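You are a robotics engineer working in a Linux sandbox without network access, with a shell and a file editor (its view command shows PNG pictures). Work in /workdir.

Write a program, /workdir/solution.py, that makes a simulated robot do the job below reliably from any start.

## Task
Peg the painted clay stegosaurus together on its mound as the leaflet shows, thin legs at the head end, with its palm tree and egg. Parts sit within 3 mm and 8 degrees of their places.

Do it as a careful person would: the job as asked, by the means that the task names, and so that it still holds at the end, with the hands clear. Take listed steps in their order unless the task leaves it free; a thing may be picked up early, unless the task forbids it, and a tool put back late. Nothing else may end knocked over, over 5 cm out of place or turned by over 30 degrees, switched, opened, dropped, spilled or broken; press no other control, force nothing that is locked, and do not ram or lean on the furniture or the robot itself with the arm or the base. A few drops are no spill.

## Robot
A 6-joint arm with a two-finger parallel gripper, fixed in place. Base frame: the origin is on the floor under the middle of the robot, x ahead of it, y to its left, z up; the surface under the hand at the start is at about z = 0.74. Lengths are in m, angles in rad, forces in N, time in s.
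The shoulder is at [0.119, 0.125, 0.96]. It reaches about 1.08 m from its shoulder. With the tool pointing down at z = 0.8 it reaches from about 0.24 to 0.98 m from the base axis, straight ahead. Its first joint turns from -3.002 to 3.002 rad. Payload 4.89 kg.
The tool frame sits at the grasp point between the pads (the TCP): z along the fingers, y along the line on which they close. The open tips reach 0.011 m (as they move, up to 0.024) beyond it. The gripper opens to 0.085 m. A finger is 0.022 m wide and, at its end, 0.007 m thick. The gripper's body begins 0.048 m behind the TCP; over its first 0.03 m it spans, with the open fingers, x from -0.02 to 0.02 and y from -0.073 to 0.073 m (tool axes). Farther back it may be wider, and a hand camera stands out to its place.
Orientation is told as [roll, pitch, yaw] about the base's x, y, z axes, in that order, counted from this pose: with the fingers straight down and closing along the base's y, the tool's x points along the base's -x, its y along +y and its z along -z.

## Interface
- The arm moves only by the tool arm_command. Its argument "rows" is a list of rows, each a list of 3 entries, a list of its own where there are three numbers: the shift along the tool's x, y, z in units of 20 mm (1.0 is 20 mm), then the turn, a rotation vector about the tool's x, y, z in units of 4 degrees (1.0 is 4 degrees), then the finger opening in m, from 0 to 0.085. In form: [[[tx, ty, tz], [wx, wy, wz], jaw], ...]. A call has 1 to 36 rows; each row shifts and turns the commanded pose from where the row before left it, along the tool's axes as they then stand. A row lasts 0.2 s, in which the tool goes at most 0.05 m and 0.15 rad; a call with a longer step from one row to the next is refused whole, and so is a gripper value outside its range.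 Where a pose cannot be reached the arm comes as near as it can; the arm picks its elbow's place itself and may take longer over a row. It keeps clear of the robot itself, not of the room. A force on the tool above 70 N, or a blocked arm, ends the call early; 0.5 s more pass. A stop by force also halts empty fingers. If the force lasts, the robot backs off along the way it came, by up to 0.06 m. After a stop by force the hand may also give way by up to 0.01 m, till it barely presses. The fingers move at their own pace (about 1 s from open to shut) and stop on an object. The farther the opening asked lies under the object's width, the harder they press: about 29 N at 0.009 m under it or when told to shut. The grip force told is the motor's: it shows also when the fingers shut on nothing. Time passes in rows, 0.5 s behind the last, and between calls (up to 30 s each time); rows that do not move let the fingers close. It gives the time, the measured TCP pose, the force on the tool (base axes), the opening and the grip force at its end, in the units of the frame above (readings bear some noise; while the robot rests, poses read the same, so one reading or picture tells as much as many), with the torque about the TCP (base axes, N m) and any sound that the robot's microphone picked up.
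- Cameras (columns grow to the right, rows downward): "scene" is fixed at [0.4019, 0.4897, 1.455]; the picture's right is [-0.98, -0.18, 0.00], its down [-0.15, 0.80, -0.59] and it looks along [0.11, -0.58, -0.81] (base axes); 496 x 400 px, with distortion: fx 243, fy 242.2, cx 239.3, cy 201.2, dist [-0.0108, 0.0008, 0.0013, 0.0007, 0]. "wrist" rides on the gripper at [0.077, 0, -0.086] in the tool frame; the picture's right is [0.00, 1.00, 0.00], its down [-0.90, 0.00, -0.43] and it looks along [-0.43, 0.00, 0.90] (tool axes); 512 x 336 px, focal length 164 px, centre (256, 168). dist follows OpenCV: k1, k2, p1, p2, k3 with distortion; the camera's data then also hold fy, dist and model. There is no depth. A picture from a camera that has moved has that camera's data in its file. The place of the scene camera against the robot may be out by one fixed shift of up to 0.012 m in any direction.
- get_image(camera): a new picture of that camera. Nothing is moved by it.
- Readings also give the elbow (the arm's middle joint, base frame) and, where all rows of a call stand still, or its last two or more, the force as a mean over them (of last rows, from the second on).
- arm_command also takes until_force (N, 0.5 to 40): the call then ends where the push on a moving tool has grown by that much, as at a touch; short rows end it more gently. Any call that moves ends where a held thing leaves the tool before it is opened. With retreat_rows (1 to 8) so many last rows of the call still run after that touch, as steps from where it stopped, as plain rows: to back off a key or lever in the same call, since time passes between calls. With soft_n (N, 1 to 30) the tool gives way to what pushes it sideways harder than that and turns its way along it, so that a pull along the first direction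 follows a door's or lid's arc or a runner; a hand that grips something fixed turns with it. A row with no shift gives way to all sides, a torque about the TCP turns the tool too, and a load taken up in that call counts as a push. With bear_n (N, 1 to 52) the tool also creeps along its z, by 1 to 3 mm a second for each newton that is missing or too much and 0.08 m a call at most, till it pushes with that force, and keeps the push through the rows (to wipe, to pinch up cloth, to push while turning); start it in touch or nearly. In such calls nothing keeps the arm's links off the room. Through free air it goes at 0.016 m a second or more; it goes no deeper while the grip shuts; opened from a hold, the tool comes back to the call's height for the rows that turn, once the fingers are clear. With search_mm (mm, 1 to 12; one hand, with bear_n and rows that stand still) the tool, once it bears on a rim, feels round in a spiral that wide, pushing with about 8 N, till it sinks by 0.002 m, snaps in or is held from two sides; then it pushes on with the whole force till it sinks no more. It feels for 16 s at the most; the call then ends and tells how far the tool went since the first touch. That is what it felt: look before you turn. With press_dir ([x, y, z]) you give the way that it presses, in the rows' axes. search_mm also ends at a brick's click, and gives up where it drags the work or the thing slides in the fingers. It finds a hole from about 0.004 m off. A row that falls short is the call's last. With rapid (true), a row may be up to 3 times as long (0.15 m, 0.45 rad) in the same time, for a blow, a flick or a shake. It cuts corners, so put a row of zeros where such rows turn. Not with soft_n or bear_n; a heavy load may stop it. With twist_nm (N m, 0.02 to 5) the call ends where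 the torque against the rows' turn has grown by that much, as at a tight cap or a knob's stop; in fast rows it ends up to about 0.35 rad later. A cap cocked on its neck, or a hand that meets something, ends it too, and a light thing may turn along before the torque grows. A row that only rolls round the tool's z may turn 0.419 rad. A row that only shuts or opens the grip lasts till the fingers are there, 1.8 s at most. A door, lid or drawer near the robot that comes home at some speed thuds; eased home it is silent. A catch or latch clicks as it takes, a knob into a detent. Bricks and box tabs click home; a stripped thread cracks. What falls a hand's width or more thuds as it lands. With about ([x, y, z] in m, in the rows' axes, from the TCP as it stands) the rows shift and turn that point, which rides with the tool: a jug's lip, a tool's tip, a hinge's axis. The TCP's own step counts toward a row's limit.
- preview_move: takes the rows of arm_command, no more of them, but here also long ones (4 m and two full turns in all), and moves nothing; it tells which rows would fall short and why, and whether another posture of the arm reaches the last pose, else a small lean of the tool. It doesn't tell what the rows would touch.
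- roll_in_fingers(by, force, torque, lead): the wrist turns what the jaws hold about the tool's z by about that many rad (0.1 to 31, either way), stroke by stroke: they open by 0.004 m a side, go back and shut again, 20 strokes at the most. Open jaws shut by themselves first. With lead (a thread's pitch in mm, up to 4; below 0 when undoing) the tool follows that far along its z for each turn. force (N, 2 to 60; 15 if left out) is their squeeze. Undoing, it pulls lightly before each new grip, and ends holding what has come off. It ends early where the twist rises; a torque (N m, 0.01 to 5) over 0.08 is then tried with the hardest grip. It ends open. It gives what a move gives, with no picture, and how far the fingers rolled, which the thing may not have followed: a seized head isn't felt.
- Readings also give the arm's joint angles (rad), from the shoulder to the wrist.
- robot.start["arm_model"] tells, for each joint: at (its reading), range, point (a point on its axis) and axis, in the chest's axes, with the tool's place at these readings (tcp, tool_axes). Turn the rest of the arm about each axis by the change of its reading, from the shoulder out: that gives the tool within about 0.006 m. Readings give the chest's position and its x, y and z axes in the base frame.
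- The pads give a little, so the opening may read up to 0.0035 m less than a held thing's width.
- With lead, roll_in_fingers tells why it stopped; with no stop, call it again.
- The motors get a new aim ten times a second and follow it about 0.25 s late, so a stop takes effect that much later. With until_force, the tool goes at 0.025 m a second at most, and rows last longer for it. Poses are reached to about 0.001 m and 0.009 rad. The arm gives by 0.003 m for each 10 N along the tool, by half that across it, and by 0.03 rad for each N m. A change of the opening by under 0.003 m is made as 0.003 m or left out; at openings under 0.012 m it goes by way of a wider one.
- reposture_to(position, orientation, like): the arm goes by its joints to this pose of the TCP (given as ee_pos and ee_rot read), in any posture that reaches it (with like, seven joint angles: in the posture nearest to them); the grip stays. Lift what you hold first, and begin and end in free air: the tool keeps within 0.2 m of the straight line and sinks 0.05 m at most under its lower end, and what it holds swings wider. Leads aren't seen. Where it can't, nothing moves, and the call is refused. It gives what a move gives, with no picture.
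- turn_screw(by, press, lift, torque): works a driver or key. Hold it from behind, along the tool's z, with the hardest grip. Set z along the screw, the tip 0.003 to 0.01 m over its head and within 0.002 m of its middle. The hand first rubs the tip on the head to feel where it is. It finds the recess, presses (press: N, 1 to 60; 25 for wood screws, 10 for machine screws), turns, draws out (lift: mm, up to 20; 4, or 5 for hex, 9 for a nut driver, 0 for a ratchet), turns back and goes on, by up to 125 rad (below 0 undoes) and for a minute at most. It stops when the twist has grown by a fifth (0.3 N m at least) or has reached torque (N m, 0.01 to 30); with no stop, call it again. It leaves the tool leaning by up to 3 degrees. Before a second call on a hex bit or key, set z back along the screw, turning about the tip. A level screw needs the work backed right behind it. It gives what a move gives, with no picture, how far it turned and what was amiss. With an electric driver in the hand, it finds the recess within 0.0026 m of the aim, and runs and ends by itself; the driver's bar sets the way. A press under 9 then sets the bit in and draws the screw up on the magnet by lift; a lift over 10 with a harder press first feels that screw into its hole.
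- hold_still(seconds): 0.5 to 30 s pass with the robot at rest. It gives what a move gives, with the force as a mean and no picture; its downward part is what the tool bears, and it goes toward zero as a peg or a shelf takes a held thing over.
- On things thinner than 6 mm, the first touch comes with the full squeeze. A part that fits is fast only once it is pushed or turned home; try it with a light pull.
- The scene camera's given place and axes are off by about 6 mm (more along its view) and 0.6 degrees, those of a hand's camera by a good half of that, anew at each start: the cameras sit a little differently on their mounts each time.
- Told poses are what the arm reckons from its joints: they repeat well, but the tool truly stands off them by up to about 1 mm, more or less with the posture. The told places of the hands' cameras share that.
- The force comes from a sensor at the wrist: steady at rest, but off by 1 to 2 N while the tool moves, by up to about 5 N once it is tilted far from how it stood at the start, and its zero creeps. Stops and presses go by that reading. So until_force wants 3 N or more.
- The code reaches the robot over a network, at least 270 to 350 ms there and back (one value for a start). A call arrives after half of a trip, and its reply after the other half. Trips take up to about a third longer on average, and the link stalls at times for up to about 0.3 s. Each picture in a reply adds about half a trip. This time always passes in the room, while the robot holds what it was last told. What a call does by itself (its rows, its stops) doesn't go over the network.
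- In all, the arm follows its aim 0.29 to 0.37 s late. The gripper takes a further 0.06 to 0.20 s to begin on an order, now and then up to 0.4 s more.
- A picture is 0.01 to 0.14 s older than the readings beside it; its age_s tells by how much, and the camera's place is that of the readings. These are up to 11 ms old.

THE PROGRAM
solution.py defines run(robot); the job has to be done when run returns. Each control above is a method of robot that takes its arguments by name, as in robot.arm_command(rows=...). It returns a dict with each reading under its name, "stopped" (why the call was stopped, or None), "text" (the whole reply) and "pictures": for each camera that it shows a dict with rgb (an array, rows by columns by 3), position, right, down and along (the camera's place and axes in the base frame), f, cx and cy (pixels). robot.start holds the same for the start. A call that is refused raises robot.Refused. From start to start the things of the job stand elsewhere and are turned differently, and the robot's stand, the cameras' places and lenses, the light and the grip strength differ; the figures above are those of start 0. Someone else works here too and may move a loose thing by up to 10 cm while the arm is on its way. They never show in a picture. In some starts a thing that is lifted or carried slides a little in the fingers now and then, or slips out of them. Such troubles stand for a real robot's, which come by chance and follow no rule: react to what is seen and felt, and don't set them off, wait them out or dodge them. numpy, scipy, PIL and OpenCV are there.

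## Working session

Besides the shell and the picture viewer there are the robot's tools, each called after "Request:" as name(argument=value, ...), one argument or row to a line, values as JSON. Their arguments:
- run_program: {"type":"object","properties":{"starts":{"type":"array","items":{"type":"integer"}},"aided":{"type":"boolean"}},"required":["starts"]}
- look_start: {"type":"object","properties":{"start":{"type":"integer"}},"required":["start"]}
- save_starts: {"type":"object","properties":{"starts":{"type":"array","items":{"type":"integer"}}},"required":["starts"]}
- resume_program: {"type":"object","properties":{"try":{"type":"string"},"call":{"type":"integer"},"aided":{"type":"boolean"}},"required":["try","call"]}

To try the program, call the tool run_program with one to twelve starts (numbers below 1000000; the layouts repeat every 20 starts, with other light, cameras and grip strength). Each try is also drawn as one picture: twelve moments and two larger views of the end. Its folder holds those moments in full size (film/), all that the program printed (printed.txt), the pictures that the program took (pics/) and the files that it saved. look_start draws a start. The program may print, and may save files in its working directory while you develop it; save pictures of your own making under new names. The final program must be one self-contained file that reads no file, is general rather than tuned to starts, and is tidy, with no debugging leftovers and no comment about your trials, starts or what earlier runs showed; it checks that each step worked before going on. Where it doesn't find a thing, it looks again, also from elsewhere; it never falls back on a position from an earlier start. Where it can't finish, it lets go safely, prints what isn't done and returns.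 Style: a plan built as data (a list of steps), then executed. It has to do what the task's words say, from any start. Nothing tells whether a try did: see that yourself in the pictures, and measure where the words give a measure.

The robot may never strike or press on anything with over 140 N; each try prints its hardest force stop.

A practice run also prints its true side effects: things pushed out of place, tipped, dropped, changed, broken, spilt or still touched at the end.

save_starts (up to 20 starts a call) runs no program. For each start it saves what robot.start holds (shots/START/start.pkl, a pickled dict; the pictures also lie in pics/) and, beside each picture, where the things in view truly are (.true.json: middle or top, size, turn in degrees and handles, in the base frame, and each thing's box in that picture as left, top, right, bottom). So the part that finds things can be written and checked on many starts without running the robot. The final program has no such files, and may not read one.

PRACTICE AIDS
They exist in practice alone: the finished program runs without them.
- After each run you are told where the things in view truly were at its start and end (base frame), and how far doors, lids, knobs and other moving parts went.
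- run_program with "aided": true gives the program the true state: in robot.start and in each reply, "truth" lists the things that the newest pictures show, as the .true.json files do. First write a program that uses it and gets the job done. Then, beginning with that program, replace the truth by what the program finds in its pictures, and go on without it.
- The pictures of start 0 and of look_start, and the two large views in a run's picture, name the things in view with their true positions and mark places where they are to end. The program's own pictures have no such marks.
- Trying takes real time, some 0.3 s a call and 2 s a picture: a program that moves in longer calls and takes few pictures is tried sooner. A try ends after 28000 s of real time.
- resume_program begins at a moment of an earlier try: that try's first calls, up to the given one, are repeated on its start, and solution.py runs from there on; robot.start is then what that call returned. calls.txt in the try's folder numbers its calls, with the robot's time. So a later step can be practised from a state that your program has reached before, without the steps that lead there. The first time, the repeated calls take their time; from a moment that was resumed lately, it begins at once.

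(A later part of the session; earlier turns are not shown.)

```bash
cd /workdir && sed -n 330,640p solution.py
```

```text
        boxes += [[(-half_depth, near, low), (half_depth, far, high)],
                  [(-half_depth, -far, low), (half_depth, -near, high)]]
    return np.array(boxes) * MM


WRIST_BOXES = np.array([[(-39, -48, -135), (39, 48, -72)], [(-52, -52, -300), (52, 52, -135)],
                        [(30, -24, -125), (102, 24, -76)]]) * MM


def hand_boxes(opening):
    return np.concatenate([finger_boxes(opening), WRIST_BOXES])


def box_clearance(boxes, points):
    """The least distance of any point from any box; below 0 where one lies inside."""
    points = points[((points > boxes[:, 0].min(0) - 0.02) & (points < boxes[:, 1].max(0) + 0.02)).all(1)]
    if len(points) == 0:
        return 0.02
    gaps = np.maximum(boxes[:, None, 0] - points, points - boxes[:, None, 1])
    return (np.linalg.norm(np.maximum(gaps, 0), axis=2) + np.minimum(gaps.max(2), 0)).min()


def box_corners(boxes):
    return np.array([corner for box in boxes for corner in product(*box.T)])


def lowest(T, points):
    return apply(T, points)[:, 2].min()


def way_out(tool):
    """The steepest direction in which the open pads slide off a part."""
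    closing = tool[:3, 1]
    return unit(Z - closing * closing[2])


def wrist_joints(tool):
    """The middles of the wrist's three housings, from the hand back to the forearm."""
    last = tool[:3, 3] - 0.242 * tool[:3, 2]
    x, y, _ = last - ARM_BASE
    bearing = np.arctan2(y, x) - np.arcsin(0.134 / np.hypot(x, y))
    left = np.array([-np.sin(bearing), np.cos(bearing), 0])
    middle = last + 0.1 * unit(np.cross(left, tool[:3, 2]))
    return np.array([last, middle, middle - 0.134 * left])


# ---------------------------------------------------------------------------------------------
# Pictures
# ---------------------------------------------------------------------------------------------

# How much a pixel looks like each paint, from log(R/G), log(G/B) and its brightest channel.
PAINTS = {
    "green": lambda a, b, v: ramp(a, -0.03, -0.12) * ramp(b, 0.02, 0.11),
    "blue": lambda a, b, v: ramp(a, -0.03, -0.09) * ramp(b, 0.08, 0.02) * ramp(v, 50, 80),
    "red": lambda a, b, v: ramp(a, 0.33, 0.5) * ramp(a - 1.6 * b, 0, 0.15),
    "orange": lambda a, b, v: (ramp(a + b, 0.72, 0.97) * ramp(a - 0.36 * b, 0, 0.08)
                               * ramp(1.6 * b - a, 0, 0.15) * ramp(v, 60, 100)),
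    "yellow": lambda a, b, v: (ramp(b, 0.42, 0.6) * ramp(0.36 * b - a, 0, 0.08)
                               * ramp(a, -0.12, -0.05) * ramp(v, 45, 80)),
    "pale": lambda a, b, v: ramp(a + b, 0.42, 0.32) * ramp(a + b, 0.06, 0.14) * ramp(a, -0.05, 0) * ramp(v, 55, 85),
    "glare": lambda a, b, v: ramp(a + b, 0.2, 0.14) * ramp(a, -0.14, -0.09) * ramp(v, 238, 250),
    "cream": lambda a, b, v: np.maximum(PAINTS["pale"](a, b, v), PAINTS["glare"](a, b, v)),
    "bark": lambda a, b, v: (ramp(a, 0.22, 0.28) * ramp(a, 0.65, 0.5) * ramp(a - b, -0.08, -0.02)
                             * ramp(v - 700 * np.clip(a - b, -0.02, 0.04), 165, 130)),
    "dark": lambda a, b, v: ramp(a, 0.16, 0.22) * ramp(a, 0.65, 0.5) * ramp(a - b, -0.24, -0.17) * ramp(v, 100, 78),
    "dim bark": lambda a, b, v: np.maximum(PAINTS["bark"](a, b, v), PAINTS["dark"](a, b, v)),
    "white": lambda a, b, v: ramp(a, -0.12, -0.06) * ramp(a + b, 0.28, 0.2) * ramp(v, 90, 130),
    "wood": lambda a, b, v: (np.maximum(ramp(a, 0.03, 0.08), ramp(v, 246, 252)) * ramp(v, 90, 120)
                             * ramp(b, 0.1, 0.17) * ramp(b, 0.6, 0.5)),
    "warm": lambda a, b, v: np.maximum(ramp(a, 0.02, 0.12) * ramp(a + b, 0.25, 0.45), PAINTS["murky"](a, b, v)),
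    "murky": lambda a, b, v: ramp(a, -0.1, -0.03) * ramp(a + b, -0.02, 0.08) * ramp(v, 90, 60) * ramp(v, 14, 22),
    "dim cream": lambda a, b, v: np.maximum(PAINTS["pale"](a, b, 2 * v), PAINTS["glare"](a, b, v)),
    "dim blue": lambda a, b, v: PAINTS["blue"](a, b, 2 * v),
}
# What the paints look like in the shade between the fingers; the trunk's sides are always in the shade.
SHADED = {"red": "warm", "orange": "warm", "yellow": "warm", "cream": "dim cream", "blue": "dim blue",
          "bark": "dim bark"}
HAND_TINT, WOOD_TINT = np.array([0.037, 0.043]), np.array([0.205, 0.275])
EDGE_OFFSETS = np.arange(-9, 9.01, 0.5)
EDGE_METRIC = np.array([[0.2, 0.2, 0.2], [1, -1, 0], [0, 0.7, -0.7]], np.float32).T


def sample(image, uv):
    """The image at these pixel places (an array of rows by columns by 2)."""
    uv = np.clip(uv, -1e4, 1e4).astype(np.float32)
    return cv2.remap(image, uv[..., 0], uv[..., 1], cv2.INTER_LINEAR)


def told_camera_pose(picture):
    axes = np.array([picture["right"], picture["down"], picture["along"]], float).T
    return pose(picture["position"], Rotation.from_matrix(axes).as_matrix())


class Camera:
    """The wrist camera: its told place on the tool, and the error of that which calibration finds."""

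    def __init__(self, mount):
        self.mount = mount
        self.error = np.eye(4)
        self.tint = np.zeros(2)

    def place_on_tool(self):
        return self.mount @ self.error


class View:
    """One wrist picture, with the pose of the tool and the opening of the fingers."""

    def __init__(self, picture, camera, opening):
        self.camera, self.opening = camera, opening
        self.held = []
        self.rgb = np.asarray(picture["rgb"], np.float32)
        self.size = np.array(self.rgb.shape[1::-1])
        self.focal = np.array([picture["f"], picture.get("fy", picture["f"])])
        self.centre = np.array([picture["cx"], picture["cy"]]) - 0.5
        self.told = told_camera_pose(picture)
        self.tool = self.told @ inverse(camera.mount)
        soft = cv2.GaussianBlur(self.rgb, (0, 0), 0.6) + 6
        self.chroma = np.log(soft[..., :2] / soft[..., 1:])
        self.bright = soft.max(2)
        self.masks = {}
        self.pads = self.cover([apply(self.tool, box_corners([box])) for box in finger_boxes(opening)[1:3]])

    @property
    def eye(self):
        return self.told @ self.camera.error

    def paint(self, name):
        if name not in self.masks:
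            a, b = np.moveaxis(self.chroma - self.camera.tint, 2, 0)
            self.masks[name] = PAINTS[name](a, b, self.bright).astype(np.float32)
        return self.masks[name]

    def project(self, points, eye=None):
        q = apply(inverse(self.eye if eye is None else eye), points)
        return q[..., :2] / np.maximum(q[..., 2:], MM) * self.focal + self.centre

    def on_plane(self, uv, z):
        """Where the rays of these pixels meet the level plane at height z."""
        eye = self.eye
        rays = np.c_[(uv - self.centre) / self.focal, np.ones(len(uv))] @ eye[:3, :3].T
        return eye[:3, 3] + rays * ((z - eye[2, 3]) / np.minimum(rays[:, 2], -1e-3))[:, None]

    def sees(self, points, margin=8):
        """Which points lie in the picture and not behind the hand."""
        uv = self.project(points)
        inside = ((uv > margin) & (uv < self.size - 1 - margin)).all(1)
        start = self.camera.place_on_tool()[:3, 3]
        rays = apply(inverse(self.tool), points) - start
        rays[abs(rays) < 1e-9] = 1e-9
        for low, high in finger_boxes(self.opening):
            a, b = (low - start) / rays, (high - start) / rays
            enter, leave = np.minimum(a, b).max(1), np.maximum(a, b).min(1)
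            inside &= ~((enter < leave) & (enter < 0.985) & (leave > 0))
        return inside

    def cover(self, solids, grow=0):
        """The mask of the pixels that these convex solids take up."""
        mask = np.zeros(self.rgb.shape[:2], np.uint8)
        for points in solids:
            if apply(inverse(self.eye), points)[:, 2].min() > 5 * MM:
                hull = cv2.convexHull(np.round(self.project(points) * 8).astype(np.int32))
                cv2.fillConvexPoly(mask, hull, 1, shift=3)
        return cv2.dilate(mask, np.ones((2 * grow + 1, 2 * grow + 1), np.uint8))

    def hand_mask(self):
        boxes = finger_boxes(self.opening)
        return self.cover([apply(self.tool, box_corners([box])) for box in boxes], grow=3)

    def edges(self, uv, normals, paint, reach):
        """Search along each normal for the paint's edge: its offset, a weight, and if all is paint."""
        lines = uv[:, None] + EDGE_OFFSETS[None, :, None] * normals[:, None]
        colours = sample(self.rgb, lines)
        offsets = EDGE_OFFSETS[4:-4]
        blind = np.zeros(len(uv), bool)
        if paint == "hole":
            light = colours.sum(2) + 15
            gate = ramp(1 - light[:, 1:-7] / light[:, 7:-1], 0.15, 0.4)
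        elif paint == "peg":
            wooden = ramp(sample(self.chroma[..., 0], lines) - self.camera.tint[0], 0.04, 0.12)
            gate = 0.7 * wooden[:, 1:-7]
        else:
            member = sample(self.paint(paint), lines)
            gate = np.clip(member[:, :-8] - member[:, 8:], 0, 1)
            middle = len(EDGE_OFFSETS) // 2
            blind = member[:, middle - 4:middle + 8].min(1) > 0.5
        slope = np.linalg.norm((colours[:, 6:-2] - colours[:, 2:-6]) @ EDGE_METRIC, axis=2)
        peak = np.zeros(slope.shape, bool)
        peak[:, 1:-1] = (slope[:, 1:-1] >= slope[:, :-2]) & (slope[:, 1:-1] > slope[:, 2:])
        score = gate * slope * peak * np.exp(-0.5 * (offsets / reach) ** 2) * (abs(offsets) <= 2 * reach)
        best, row = np.clip(score.argmax(1), 1, len(offsets) - 2), np.arange(len(uv))
        before, top, after = slope[row, best - 1], slope[row, best], slope[row, best + 1]
        fine = np.clip(0.5 * (before - after) / np.minimum(before - 2 * top + after, -1e-6), -0.5, 0.5)
        weights = gate[row, best] * ramp(top, 5, 20) * (score[row, best] > 0)
        return offsets[best] + 0.5 * fine, weights, blind

    def dark_spots(self):
        """The middles of the small dark spots that lie on wood or clay."""
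        light = self.rgb.max(2)
        around = cv2.medianBlur(light.astype(np.uint8), 15).astype(np.float32)
        wooden = cv2.blur(self.paint("wood"), (15, 15))
        dark = np.clip(1 - light / np.maximum(around, 30), 0, 1)
        count, labels, stats, _ = cv2.connectedComponentsWithStats((dark > 0.27).astype(np.uint8))
        spots = []
        for label in range(1, count):
            left, top, width, height, area = stats[label]
            if not 3 <= area <= 160 or max(width, height) > 2.2 * min(width, height) + 1 or min(left, top) < 2:
                continue
            window = np.s_[top - 1:top + height + 1, left - 1:left + width + 1]
            near = cv2.dilate((labels[window] == label).astype(np.uint8), np.ones((3, 3), np.uint8))
            weights = ramp(dark[window], 0.1, 0.6) * near
            if wooden[window].mean() > 0.45:
                v, u = np.indices(weights.shape)
                spots.append(np.array([(weights * u).sum(), (weights * v).sum()]) / weights.sum() + (left - 1, top - 1))
        return np.array(spots).reshape(-1, 2)


# ---------------------------------------------------------------------------------------------
# Measuring a part: its outline is fitted to the edges in the pictures
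# ---------------------------------------------------------------------------------------------

Fit = namedtuple("Fit", "pose support seen misfit")

# How far from the outline an edge is looked for, in pixels, round by round.
REACHES, WIDE_REACHES = (3, 2, 1.2, 1.2), (4, 3, 2, 1.2, 1.2)


def hull_sides(corners):
    """The sides of a convex polygon: their lengths and outward normals."""
    sides = np.roll(corners, -1, 0) - corners
    lengths = np.maximum(np.linalg.norm(sides, axis=1), 1e-9)
    return lengths, np.c_[sides[:, 1], -sides[:, 0]] / lengths[:, None]


def outline(view, kind, T, floor, others):
    """Per piece: the paint, the points of its visible outline, their pixels and their normals."""
    eye = view.eye
    hulls = []
    for piece in kind.pieces:
        points = apply(T, piece.points)
        if piece.paint in (None, "cuff") or (points - eye[:3, 3]).dot(eye[:3, 2]).min() < 0.015:
            continue
        if piece.paint == "hole" and (T[:3, :3] @ piece.normal) @ unit(eye[:3, 3] - points.mean(0)) < 0.45:
            continue
        uv = view.project(points)
        order = cv2.convexHull(uv.astype(np.float32), returnPoints=False)[:, 0]
        hulls.append((piece.paint, points[order], uv[order]) + hull_sides(uv[order]))
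    for index, (paint, points, _, lengths, normals) in enumerate(hulls):
        if lengths.sum() > 3000:
            continue
        ends = np.cumsum(lengths)
        along = np.arange(0.3, ends[-1], 1.5)
        side = np.searchsorted(ends, along)
        share = (1 - (ends[side] - along) / lengths[side])[:, None]
        spots = points[side] * (1 - share) + np.roll(points, -1, 0)[side] * share
        uv, normal = view.project(spots), normals[side]
        keep = view.sees(spots) & (spots[:, 2] > floor) & (sample(view.pads, (uv + normal)[None])[0] == 0)
        for other, (other_paint, other_points, other_corners, _, other_normals) in enumerate(hulls):
            if other == index or "hole" in (paint, other_paint):
                continue
            outside = ((uv + 1.5 * normal) @ other_normals.T - (other_corners * other_normals).sum(1)).max(1) > 0
            if paint == "peg":
                nearer = np.linalg.norm(spots - eye[:3, 3], axis=1) < np.linalg.norm(
                    other_points - eye[:3, 3], axis=1).min() + 2 * MM
                outside |= nearer
            keep &= outside
        for thing in others:
            keep[keep] = ~thing.hides(eye[:3, 3], spots[keep])
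        if keep.any():
            yield paint, spots[keep], uv[keep], normal[keep]


def fit(kind, guess, views, spread, frame=None, floor=-np.inf, others=(), reaches=REACHES, in_hand=False,
        first=(0, 0, 0)):
    """The pose that best explains the pictures.

    spread: how far it may be from the guess, in mm along and degrees about the axes of the frame.
    floor, others: what lies under this height or behind these things is hidden.
    in_hand: poses are told in the tool's frame, so that pictures from different places agree.
    first: the shift from the guess at which the search begins.
    """
    frame = pose(apply(guess, kind.middle)) if frame is None else frame
    prior = 1 / (np.array(spread, float) * np.repeat([MM, DEG], 3)) ** 2
    change = np.r_[first, 0.0, 0.0, 0.0]

    def moved():
        return frame @ pose(change[:3]) @ turn(change[3:]) @ inverse(frame) @ guess

    for reach in reaches:
        T, found = moved(), []
        for view in views:
            base = view.tool if in_hand else np.eye(4)
            for paint, spots, uv, normal in outline(view, kind, base @ T, floor, list(others) + view.held):
                look = SHADED.get(paint, paint) if in_hand or paint == "bark" else paint
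                offsets, weights, blind = view.edges(uv, normal, look, reach)
                found.append((view, base, apply(inverse(base @ T), spots), uv + offsets[:, None] * normal,
                              normal, weights, blind, np.full(len(uv), paint != "peg")))
        if not found:
            return Fit(guess, 0.0, 0, np.inf)
        weights, blind, painted = (np.concatenate([item[k] for item in found]) for k in (5, 6, 7))
        trust = weights / 0.3 ** 2 / max(1.0, weights.sum() / (14 * len(views)))
        for _ in range(3):
            T, misses, slopes = moved(), [], []
            for view, base, spots, target, normal, *_ in found:
                eye, axes = view.eye, base @ frame
                world = apply(base @ T, spots)
                q = apply(inverse(eye), world)
                pull = normal * view.focal / q[:, 2:]
                pull = np.c_[pull, -(pull * q[:, :2]).sum(1) / q[:, 2]] @ eye[:3, :3].T @ axes[:3, :3]
                misses.append(((view.project(world) - target) * normal).sum(1))
                slopes.append(np.c_[pull, np.cross(apply(inverse(axes), world) - change[:3], pull)])
```

```bash
cd /workdir && sed -n 684,925p solution.py
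```

```text
class Area:
    """A level rectangle, as a grid of cells."""

    def __init__(self, frame, half_size, cell=1.5 * MM):
        self.frame, self.half_size, self.cell = frame, np.asarray(half_size), cell
        xs, ys = (np.arange(-half, half, cell) for half in half_size)
        x, y = np.meshgrid(xs, ys)
        self.points = apply(frame, np.dstack([x, y, np.zeros_like(x)]))

    def lay(self, view, image, z):
        """An image of this view, as it falls on the area at height z."""
        points = self.points.copy()
        points[..., 2] = z
        return sample(image, view.project(points))

    def holds(self, points, margin):
        return (abs(apply(inverse(self.frame), points)[..., :2]) < self.half_size + margin).all(-1)


def hand_tint(view):
    """The camera's colour cast, roughly, from the grey fingers."""
    return np.median(view.chroma[view.hand_mask() > 0], axis=0) - HAND_TINT


def find_board(view):
    """The largest wooden patch at table height, as an Area; None if that is too small for the whole board."""
    z = TABLE_GUESS + BOARD_THICKNESS
    area = Area(pose((*view.tool[:2, 3], z)), (0.45, 0.65), 4 * MM)
    wood = (area.lay(view, view.paint("wood"), z) > 0.5).astype(np.uint8)
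    wood = cv2.morphologyEx(wood, cv2.MORPH_OPEN, np.ones((3, 3), np.uint8))
    wood = cv2.morphologyEx(wood, cv2.MORPH_CLOSE, np.ones((3, 3), np.uint8))
    count, labels, stats, _ = cv2.connectedComponentsWithStats(wood)
    if count < 2:
        return None
    patch = area.points[labels == 1 + stats[1:, 4].argmax()][:, :2]
    middle, size, angle = cv2.minAreaRect(patch.astype(np.float32))
    yaw = angle * DEG + (np.pi / 2 if size[0] > size[1] else 0)
    yaw = (yaw + np.pi / 2) % np.pi - np.pi / 2
    return Area(flat_pose(*middle, z, yaw), np.sort(size) / 2) if np.prod(size) > LEAST_BOARD_AREA else None


def wood_tint(view, board):
    """The camera's colour cast, more exactly, from the board's wood."""
    z = board.frame[2, 3]
    wood = (board.lay(view, view.paint("wood"), z) > 0.9) & (board.lay(view, view.rgb.max(2), z) < 240)
    if wood.sum() < 500:
        return view.camera.tint
    return np.median(board.lay(view, view.chroma, z)[wood], axis=0) - WOOD_TINT


def find_mound(view, z):
    """The mound's pose, from the pattern of its five peg holes near height z; None if unseen."""
    spots = view.on_plane(view.dark_spots(), z)
    seen, holes = spots[:, 0] + 1j * spots[:, 1], MOUND_HOLES[:, 0] + 1j * MOUND_HOLES[:, 1]
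    best = (3 * MM, None, None)
    for first, last in permutations(seen, 2):
        factor = (last - first) / (holes[4] - holes[0])
        if abs(abs(factor) - 1) < 0.15:
            misses = abs((first + (holes - holes[0]) * factor)[:, None] - seen).min(1)
            if misses.max() < best[0]:
                best = (misses.max(), first - holes[0] * factor, factor)
    _, middle, factor = best
    if middle is None:
        return None
    eye = view.eye[:3, 3]
    return flat_pose(*(eye + ([middle.real, middle.imag, z] - eye) / abs(factor)), np.angle(factor))


def calibrate(camera, views, mound):
    """Set the camera's error from pictures of the mound's holes; give the mound's pose and the misfit."""
    spots = [view.dark_spots() for view in views]
    state = np.r_[np.zeros(6), mound[:3, 3], heading(mound)]

    def expected(state, view):
        eye = view.told @ pose(state[:3]) @ turn(state[3:6])
        return view.project(apply(flat_pose(*state[6:]), MOUND_HOLES), eye)

    def misses(state, pairs):
        pixels = [(expected(state, view)[holes] - uv).ravel() / 0.2 for view, holes, uv in pairs]
        return np.concatenate(pixels + [state[:3] / (3 * MM), state[3:6] / (0.4 * DEG)])

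    for slack in (16, 3):
        pairs = []
        for view, seen in zip(views, spots):
            wanted = expected(state, view)
            shifts = (seen[None] - wanted[:, None]).reshape(-1, 2)
            shifts = shifts[np.linalg.norm(shifts, axis=1) < slack]
            if len(shifts):
                gaps = np.linalg.norm(wanted[None, :, None] + shifts[:, None, None] - seen, axis=3)
                gaps = gaps[np.minimum(gaps.min(2), 3).sum(1).argmin()]
                holes = np.flatnonzero(gaps.min(1) < 2.5)
                if len(holes) >= 3:
                    pairs.append((view, holes, seen[gaps.argmin(1)[holes]]))
        if len(pairs) < 4:
            return None, np.inf
        result = least_squares(misses, state, args=(pairs,), loss="soft_l1", x_scale=MM)
        state = result.x
    camera.error = pose(state[:3]) @ turn(state[3:6])
    return flat_pose(*state[6:]), 0.2 * np.median(abs(result.fun[:-6]))


def footprint(kind, T, floor, cell):
    """A pattern that answers 1 to the painted footprint of a part at this pose, its middle at the centre."""
    middle = apply(T, kind.middle)
    shapes = [apply(T, piece.points) for piece in kind.pieces if piece.paint == kind.paint]
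    shapes = [(points[points[:, 2] > floor] - middle)[:, :2] / cell for points in shapes]
    half = int(max(abs(points).max() for points in shapes if len(points))) + 7
    inside = np.zeros((2 * half + 1, 2 * half + 1), np.uint8)
    for points in shapes:
        if len(points):
            cv2.fillConvexPoly(inside, cv2.convexHull(np.round((points + half) * 8).astype(np.int32)), 1, shift=3)
    distance = cv2.distanceTransform(1 - inside, cv2.DIST_L2, 3)
    ring = (distance > 1.5) & (distance < 6)
    return (inside / inside.sum() - ring / ring.sum()).astype(np.float32)


def propose(kind, rest, floor, area, views, masks, count):
    """Likely poses of a part that lies like rest, but anywhere in the area and turned any way.

    masks: per view, the pixels that other things leave free.
    """
    heights = np.concatenate([apply(rest, piece.points)[:, 2] for piece in kind.pieces if piece.paint == kind.paint])
    low, high = max(heights.min(), floor), heights.max()
    levels = [(low + high) / 2] if high - low < 0.07 else np.linspace(low + 0.015, high - 0.015, 4)
    votes, voters = 0.0, 0.0
    for (view, mask), z in product(zip(views, masks), levels):
        free = mask.astype(np.float32)
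        votes = votes + area.lay(view, view.paint(kind.paint) * free, z)
        voters = voters + area.lay(view, free, z)
    plan = (votes / np.maximum(voters, 0.7 * len(levels)) * (voters > 0.5)) ** 2
    upright = rest[2, 2] > 0.99
    if upright and kind.symmetry == 0:
        yaws = [0.0]
    else:
        yaws = np.arange(0, 2 * np.pi / (kind.symmetry if upright else 1) - 1e-6, 11.25 * DEG)
    turned = [turn(Z * yaw) @ rest for yaw in yaws]
    scores = np.array([cv2.filter2D(plan, -1, footprint(kind, T, floor, area.cell), borderType=cv2.BORDER_CONSTANT)
                       for T in turned])
    best, poses = scores.max(0), []
    for _ in range(count):
        row, column = np.unravel_index(best.argmax(), best.shape)
        if best[row, column] < 0.12:
            break
        T = turn(Z * heading(area.frame)) @ turned[scores[:, row, column].argmax()]
        T[:2, 3] += area.points[row, column, :2] - apply(T, kind.middle)[:2]
        poses.append(T)
        cv2.circle(best, (int(column), int(row)), int(0.015 / area.cell), 0.0, -1)
    return poses


# ---------------------------------------------------------------------------------------------
# Making out a part that has fallen and may lie any way up
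# ---------------------------------------------------------------------------------------------

def blobs(view, mask, kind, z):
    """The patches of a part's paint, as they fall on the plane at height z: places, pixels, and how well their
    size suits the part, from 0 to 1."""
    painted = cv2.morphologyEx((view.paint(kind.paint) * mask > 0.5).astype(np.uint8), cv2.MORPH_OPEN, np.ones((2, 2)))
    _, _, stats, pixels = cv2.connectedComponentsWithStats(painted)
    places = view.on_plane(pixels[1:], z)
    depths = apply(inverse(view.eye), places)[:, 2]
    ratios = stats[1:, 4] * (depths / view.focal[0]) ** 2 / kind.painted_area
    return places, pixels[1:], ramp(ratios, 0.15, 0.5) * ramp(ratios, 4, 2)


def locate(kind, views, masks, near):
    """Where the rays to the part's paint meet, near this point; None if too few pictures show it."""
    normal, right, count = np.zeros((3, 3)), np.zeros(3), 0
    for view, mask in zip(views, masks):
        places, _, suits = blobs(view, mask, kind, near[2])
        scores = suits * ramp(np.linalg.norm(places - near, axis=1), 0.06, 0)
        if scores.max(initial=0) > 0:
            ray = unit(places[scores.argmax()] - view.eye[:3, 3])
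            across = np.eye(3) - np.outer(ray, ray)
            normal, right, count = normal + across, right + across @ view.eye[:3, 3], count + 1
    return np.linalg.solve(normal, right) if count > 1 else None


def tumbles(kind):
    """Rotations that cover the ways in which a part may lie, in groups of equal tilt."""
    spins = np.arange(0, 360 / kind.symmetry, 45 if kind.symmetry < 8 else 22.5) if kind.symmetry else [0]
    for tilt in range(0, 181, 30):
        angles = list(product(np.arange(0, 360, 22.5), [tilt], spins if tilt % 180 else [0]))
        yield [pose(axes=R) for R in Rotation.from_euler("ZYZ", angles, degrees=True).as_matrix()]


def likeness(kind, T, views, masks):
    """How well a part at this pose covers the paint around it, from 0 to 1; a leg's cuff tells its foot."""
    shared, either, cuff = 0.0, 1e-9, 0.0
    for view, mask in zip(views, masks):
        middle = apply(T, kind.paint_middle)
        half = 1.3 * kind.paint_radius * view.focal[0] / np.linalg.norm(middle - view.eye[:3, 3]) + 3
        (left, top), (right, bottom) = np.clip(view.project(middle) + [[-half], [half]], 0, view.size).astype(int)
        window = np.s_[top:bottom, left:right]
        covers = [view.cover([apply(T, piece.points) for piece in kind.pieces if piece.paint == paint])[window]
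                  * mask[window] for paint in (kind.paint, "cuff")]
        paint = view.paint(kind.paint)[window] * mask[window]
        shared, either = shared + (paint * covers[0]).sum(), either + np.maximum(paint, covers[0]).sum()
        cuff += ((view.paint("dim cream")[window] - 0.5) * (covers[1] > covers[0])).sum()
    return (shared + cuff) / either


def eyes_missed(T, views):
    """The share of a head's eyes that face the camera at this pose and yet do not show."""
    eyes, normals = apply(T, HEAD_EYES), ((HEAD_EYES - HEAD.grip_point) * (0, 1, 1)) @ T[:3, :3].T
    misses = []
    for view, (eye, normal) in product(views, zip(eyes, normals)):
        if unit(normal) @ unit(view.eye[:3, 3] - eye) > 0.3:
            white = cv2.dilate(view.paint("white"), np.ones((5, 5)))
            misses.append(1 - sample(white, view.project(eye)[None, None])[0, 0])
    return np.mean(misses) if misses else 0.3


def settled(kind, T, levels):
    """A lying part's pose, set down on the nearest of these levels, and made level where it nearly is."""
    poses = [T]
    if not kind.rolls and kind is not CROWN and abs(T[2, 2]) < 0.7:
        period = np.pi / 2 if kind.symmetry else np.pi
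        spin = (np.arctan2(T[2, 1], T[2, 0]) + period / 2) % period - period / 2
        if kind.symmetry == 0 or abs(spin) < (25 if abs(T[2, 1]) > 0.7 else 12) * DEG:
            T = T @ turn(Z * spin)
        flat = turn(swing(T[:3, 2], unit(T[:3, 2] * (1, 1, 0))), apply(T, kind.middle)) @ T
        poses = [flat, T] if abs(T[2, 2]) < 0.27 and (kind.symmetry == 0 or abs(T[2, 1]) > 0.9) else [T]
    for T in poses:
        drop = min(levels - lowest(T, kind.points), key=abs)
        if abs(drop) < (5.5 if kind.symmetry or T is poses[-1] else 3) * MM:
            return shifted(T, Z * drop)
    return T


# ---------------------------------------------------------------------------------------------
# The arm
# ---------------------------------------------------------------------------------------------

MAX_ROWS = 36
MAX_YAW, MAX_LEAN, MAX_STRETCH = 140 * DEG, 61 * DEG, 0.785

# The arm reaches its poses in whole steps of about this length and angle.
GRID, NOTCH = 1.08 * MM, 0.009
```

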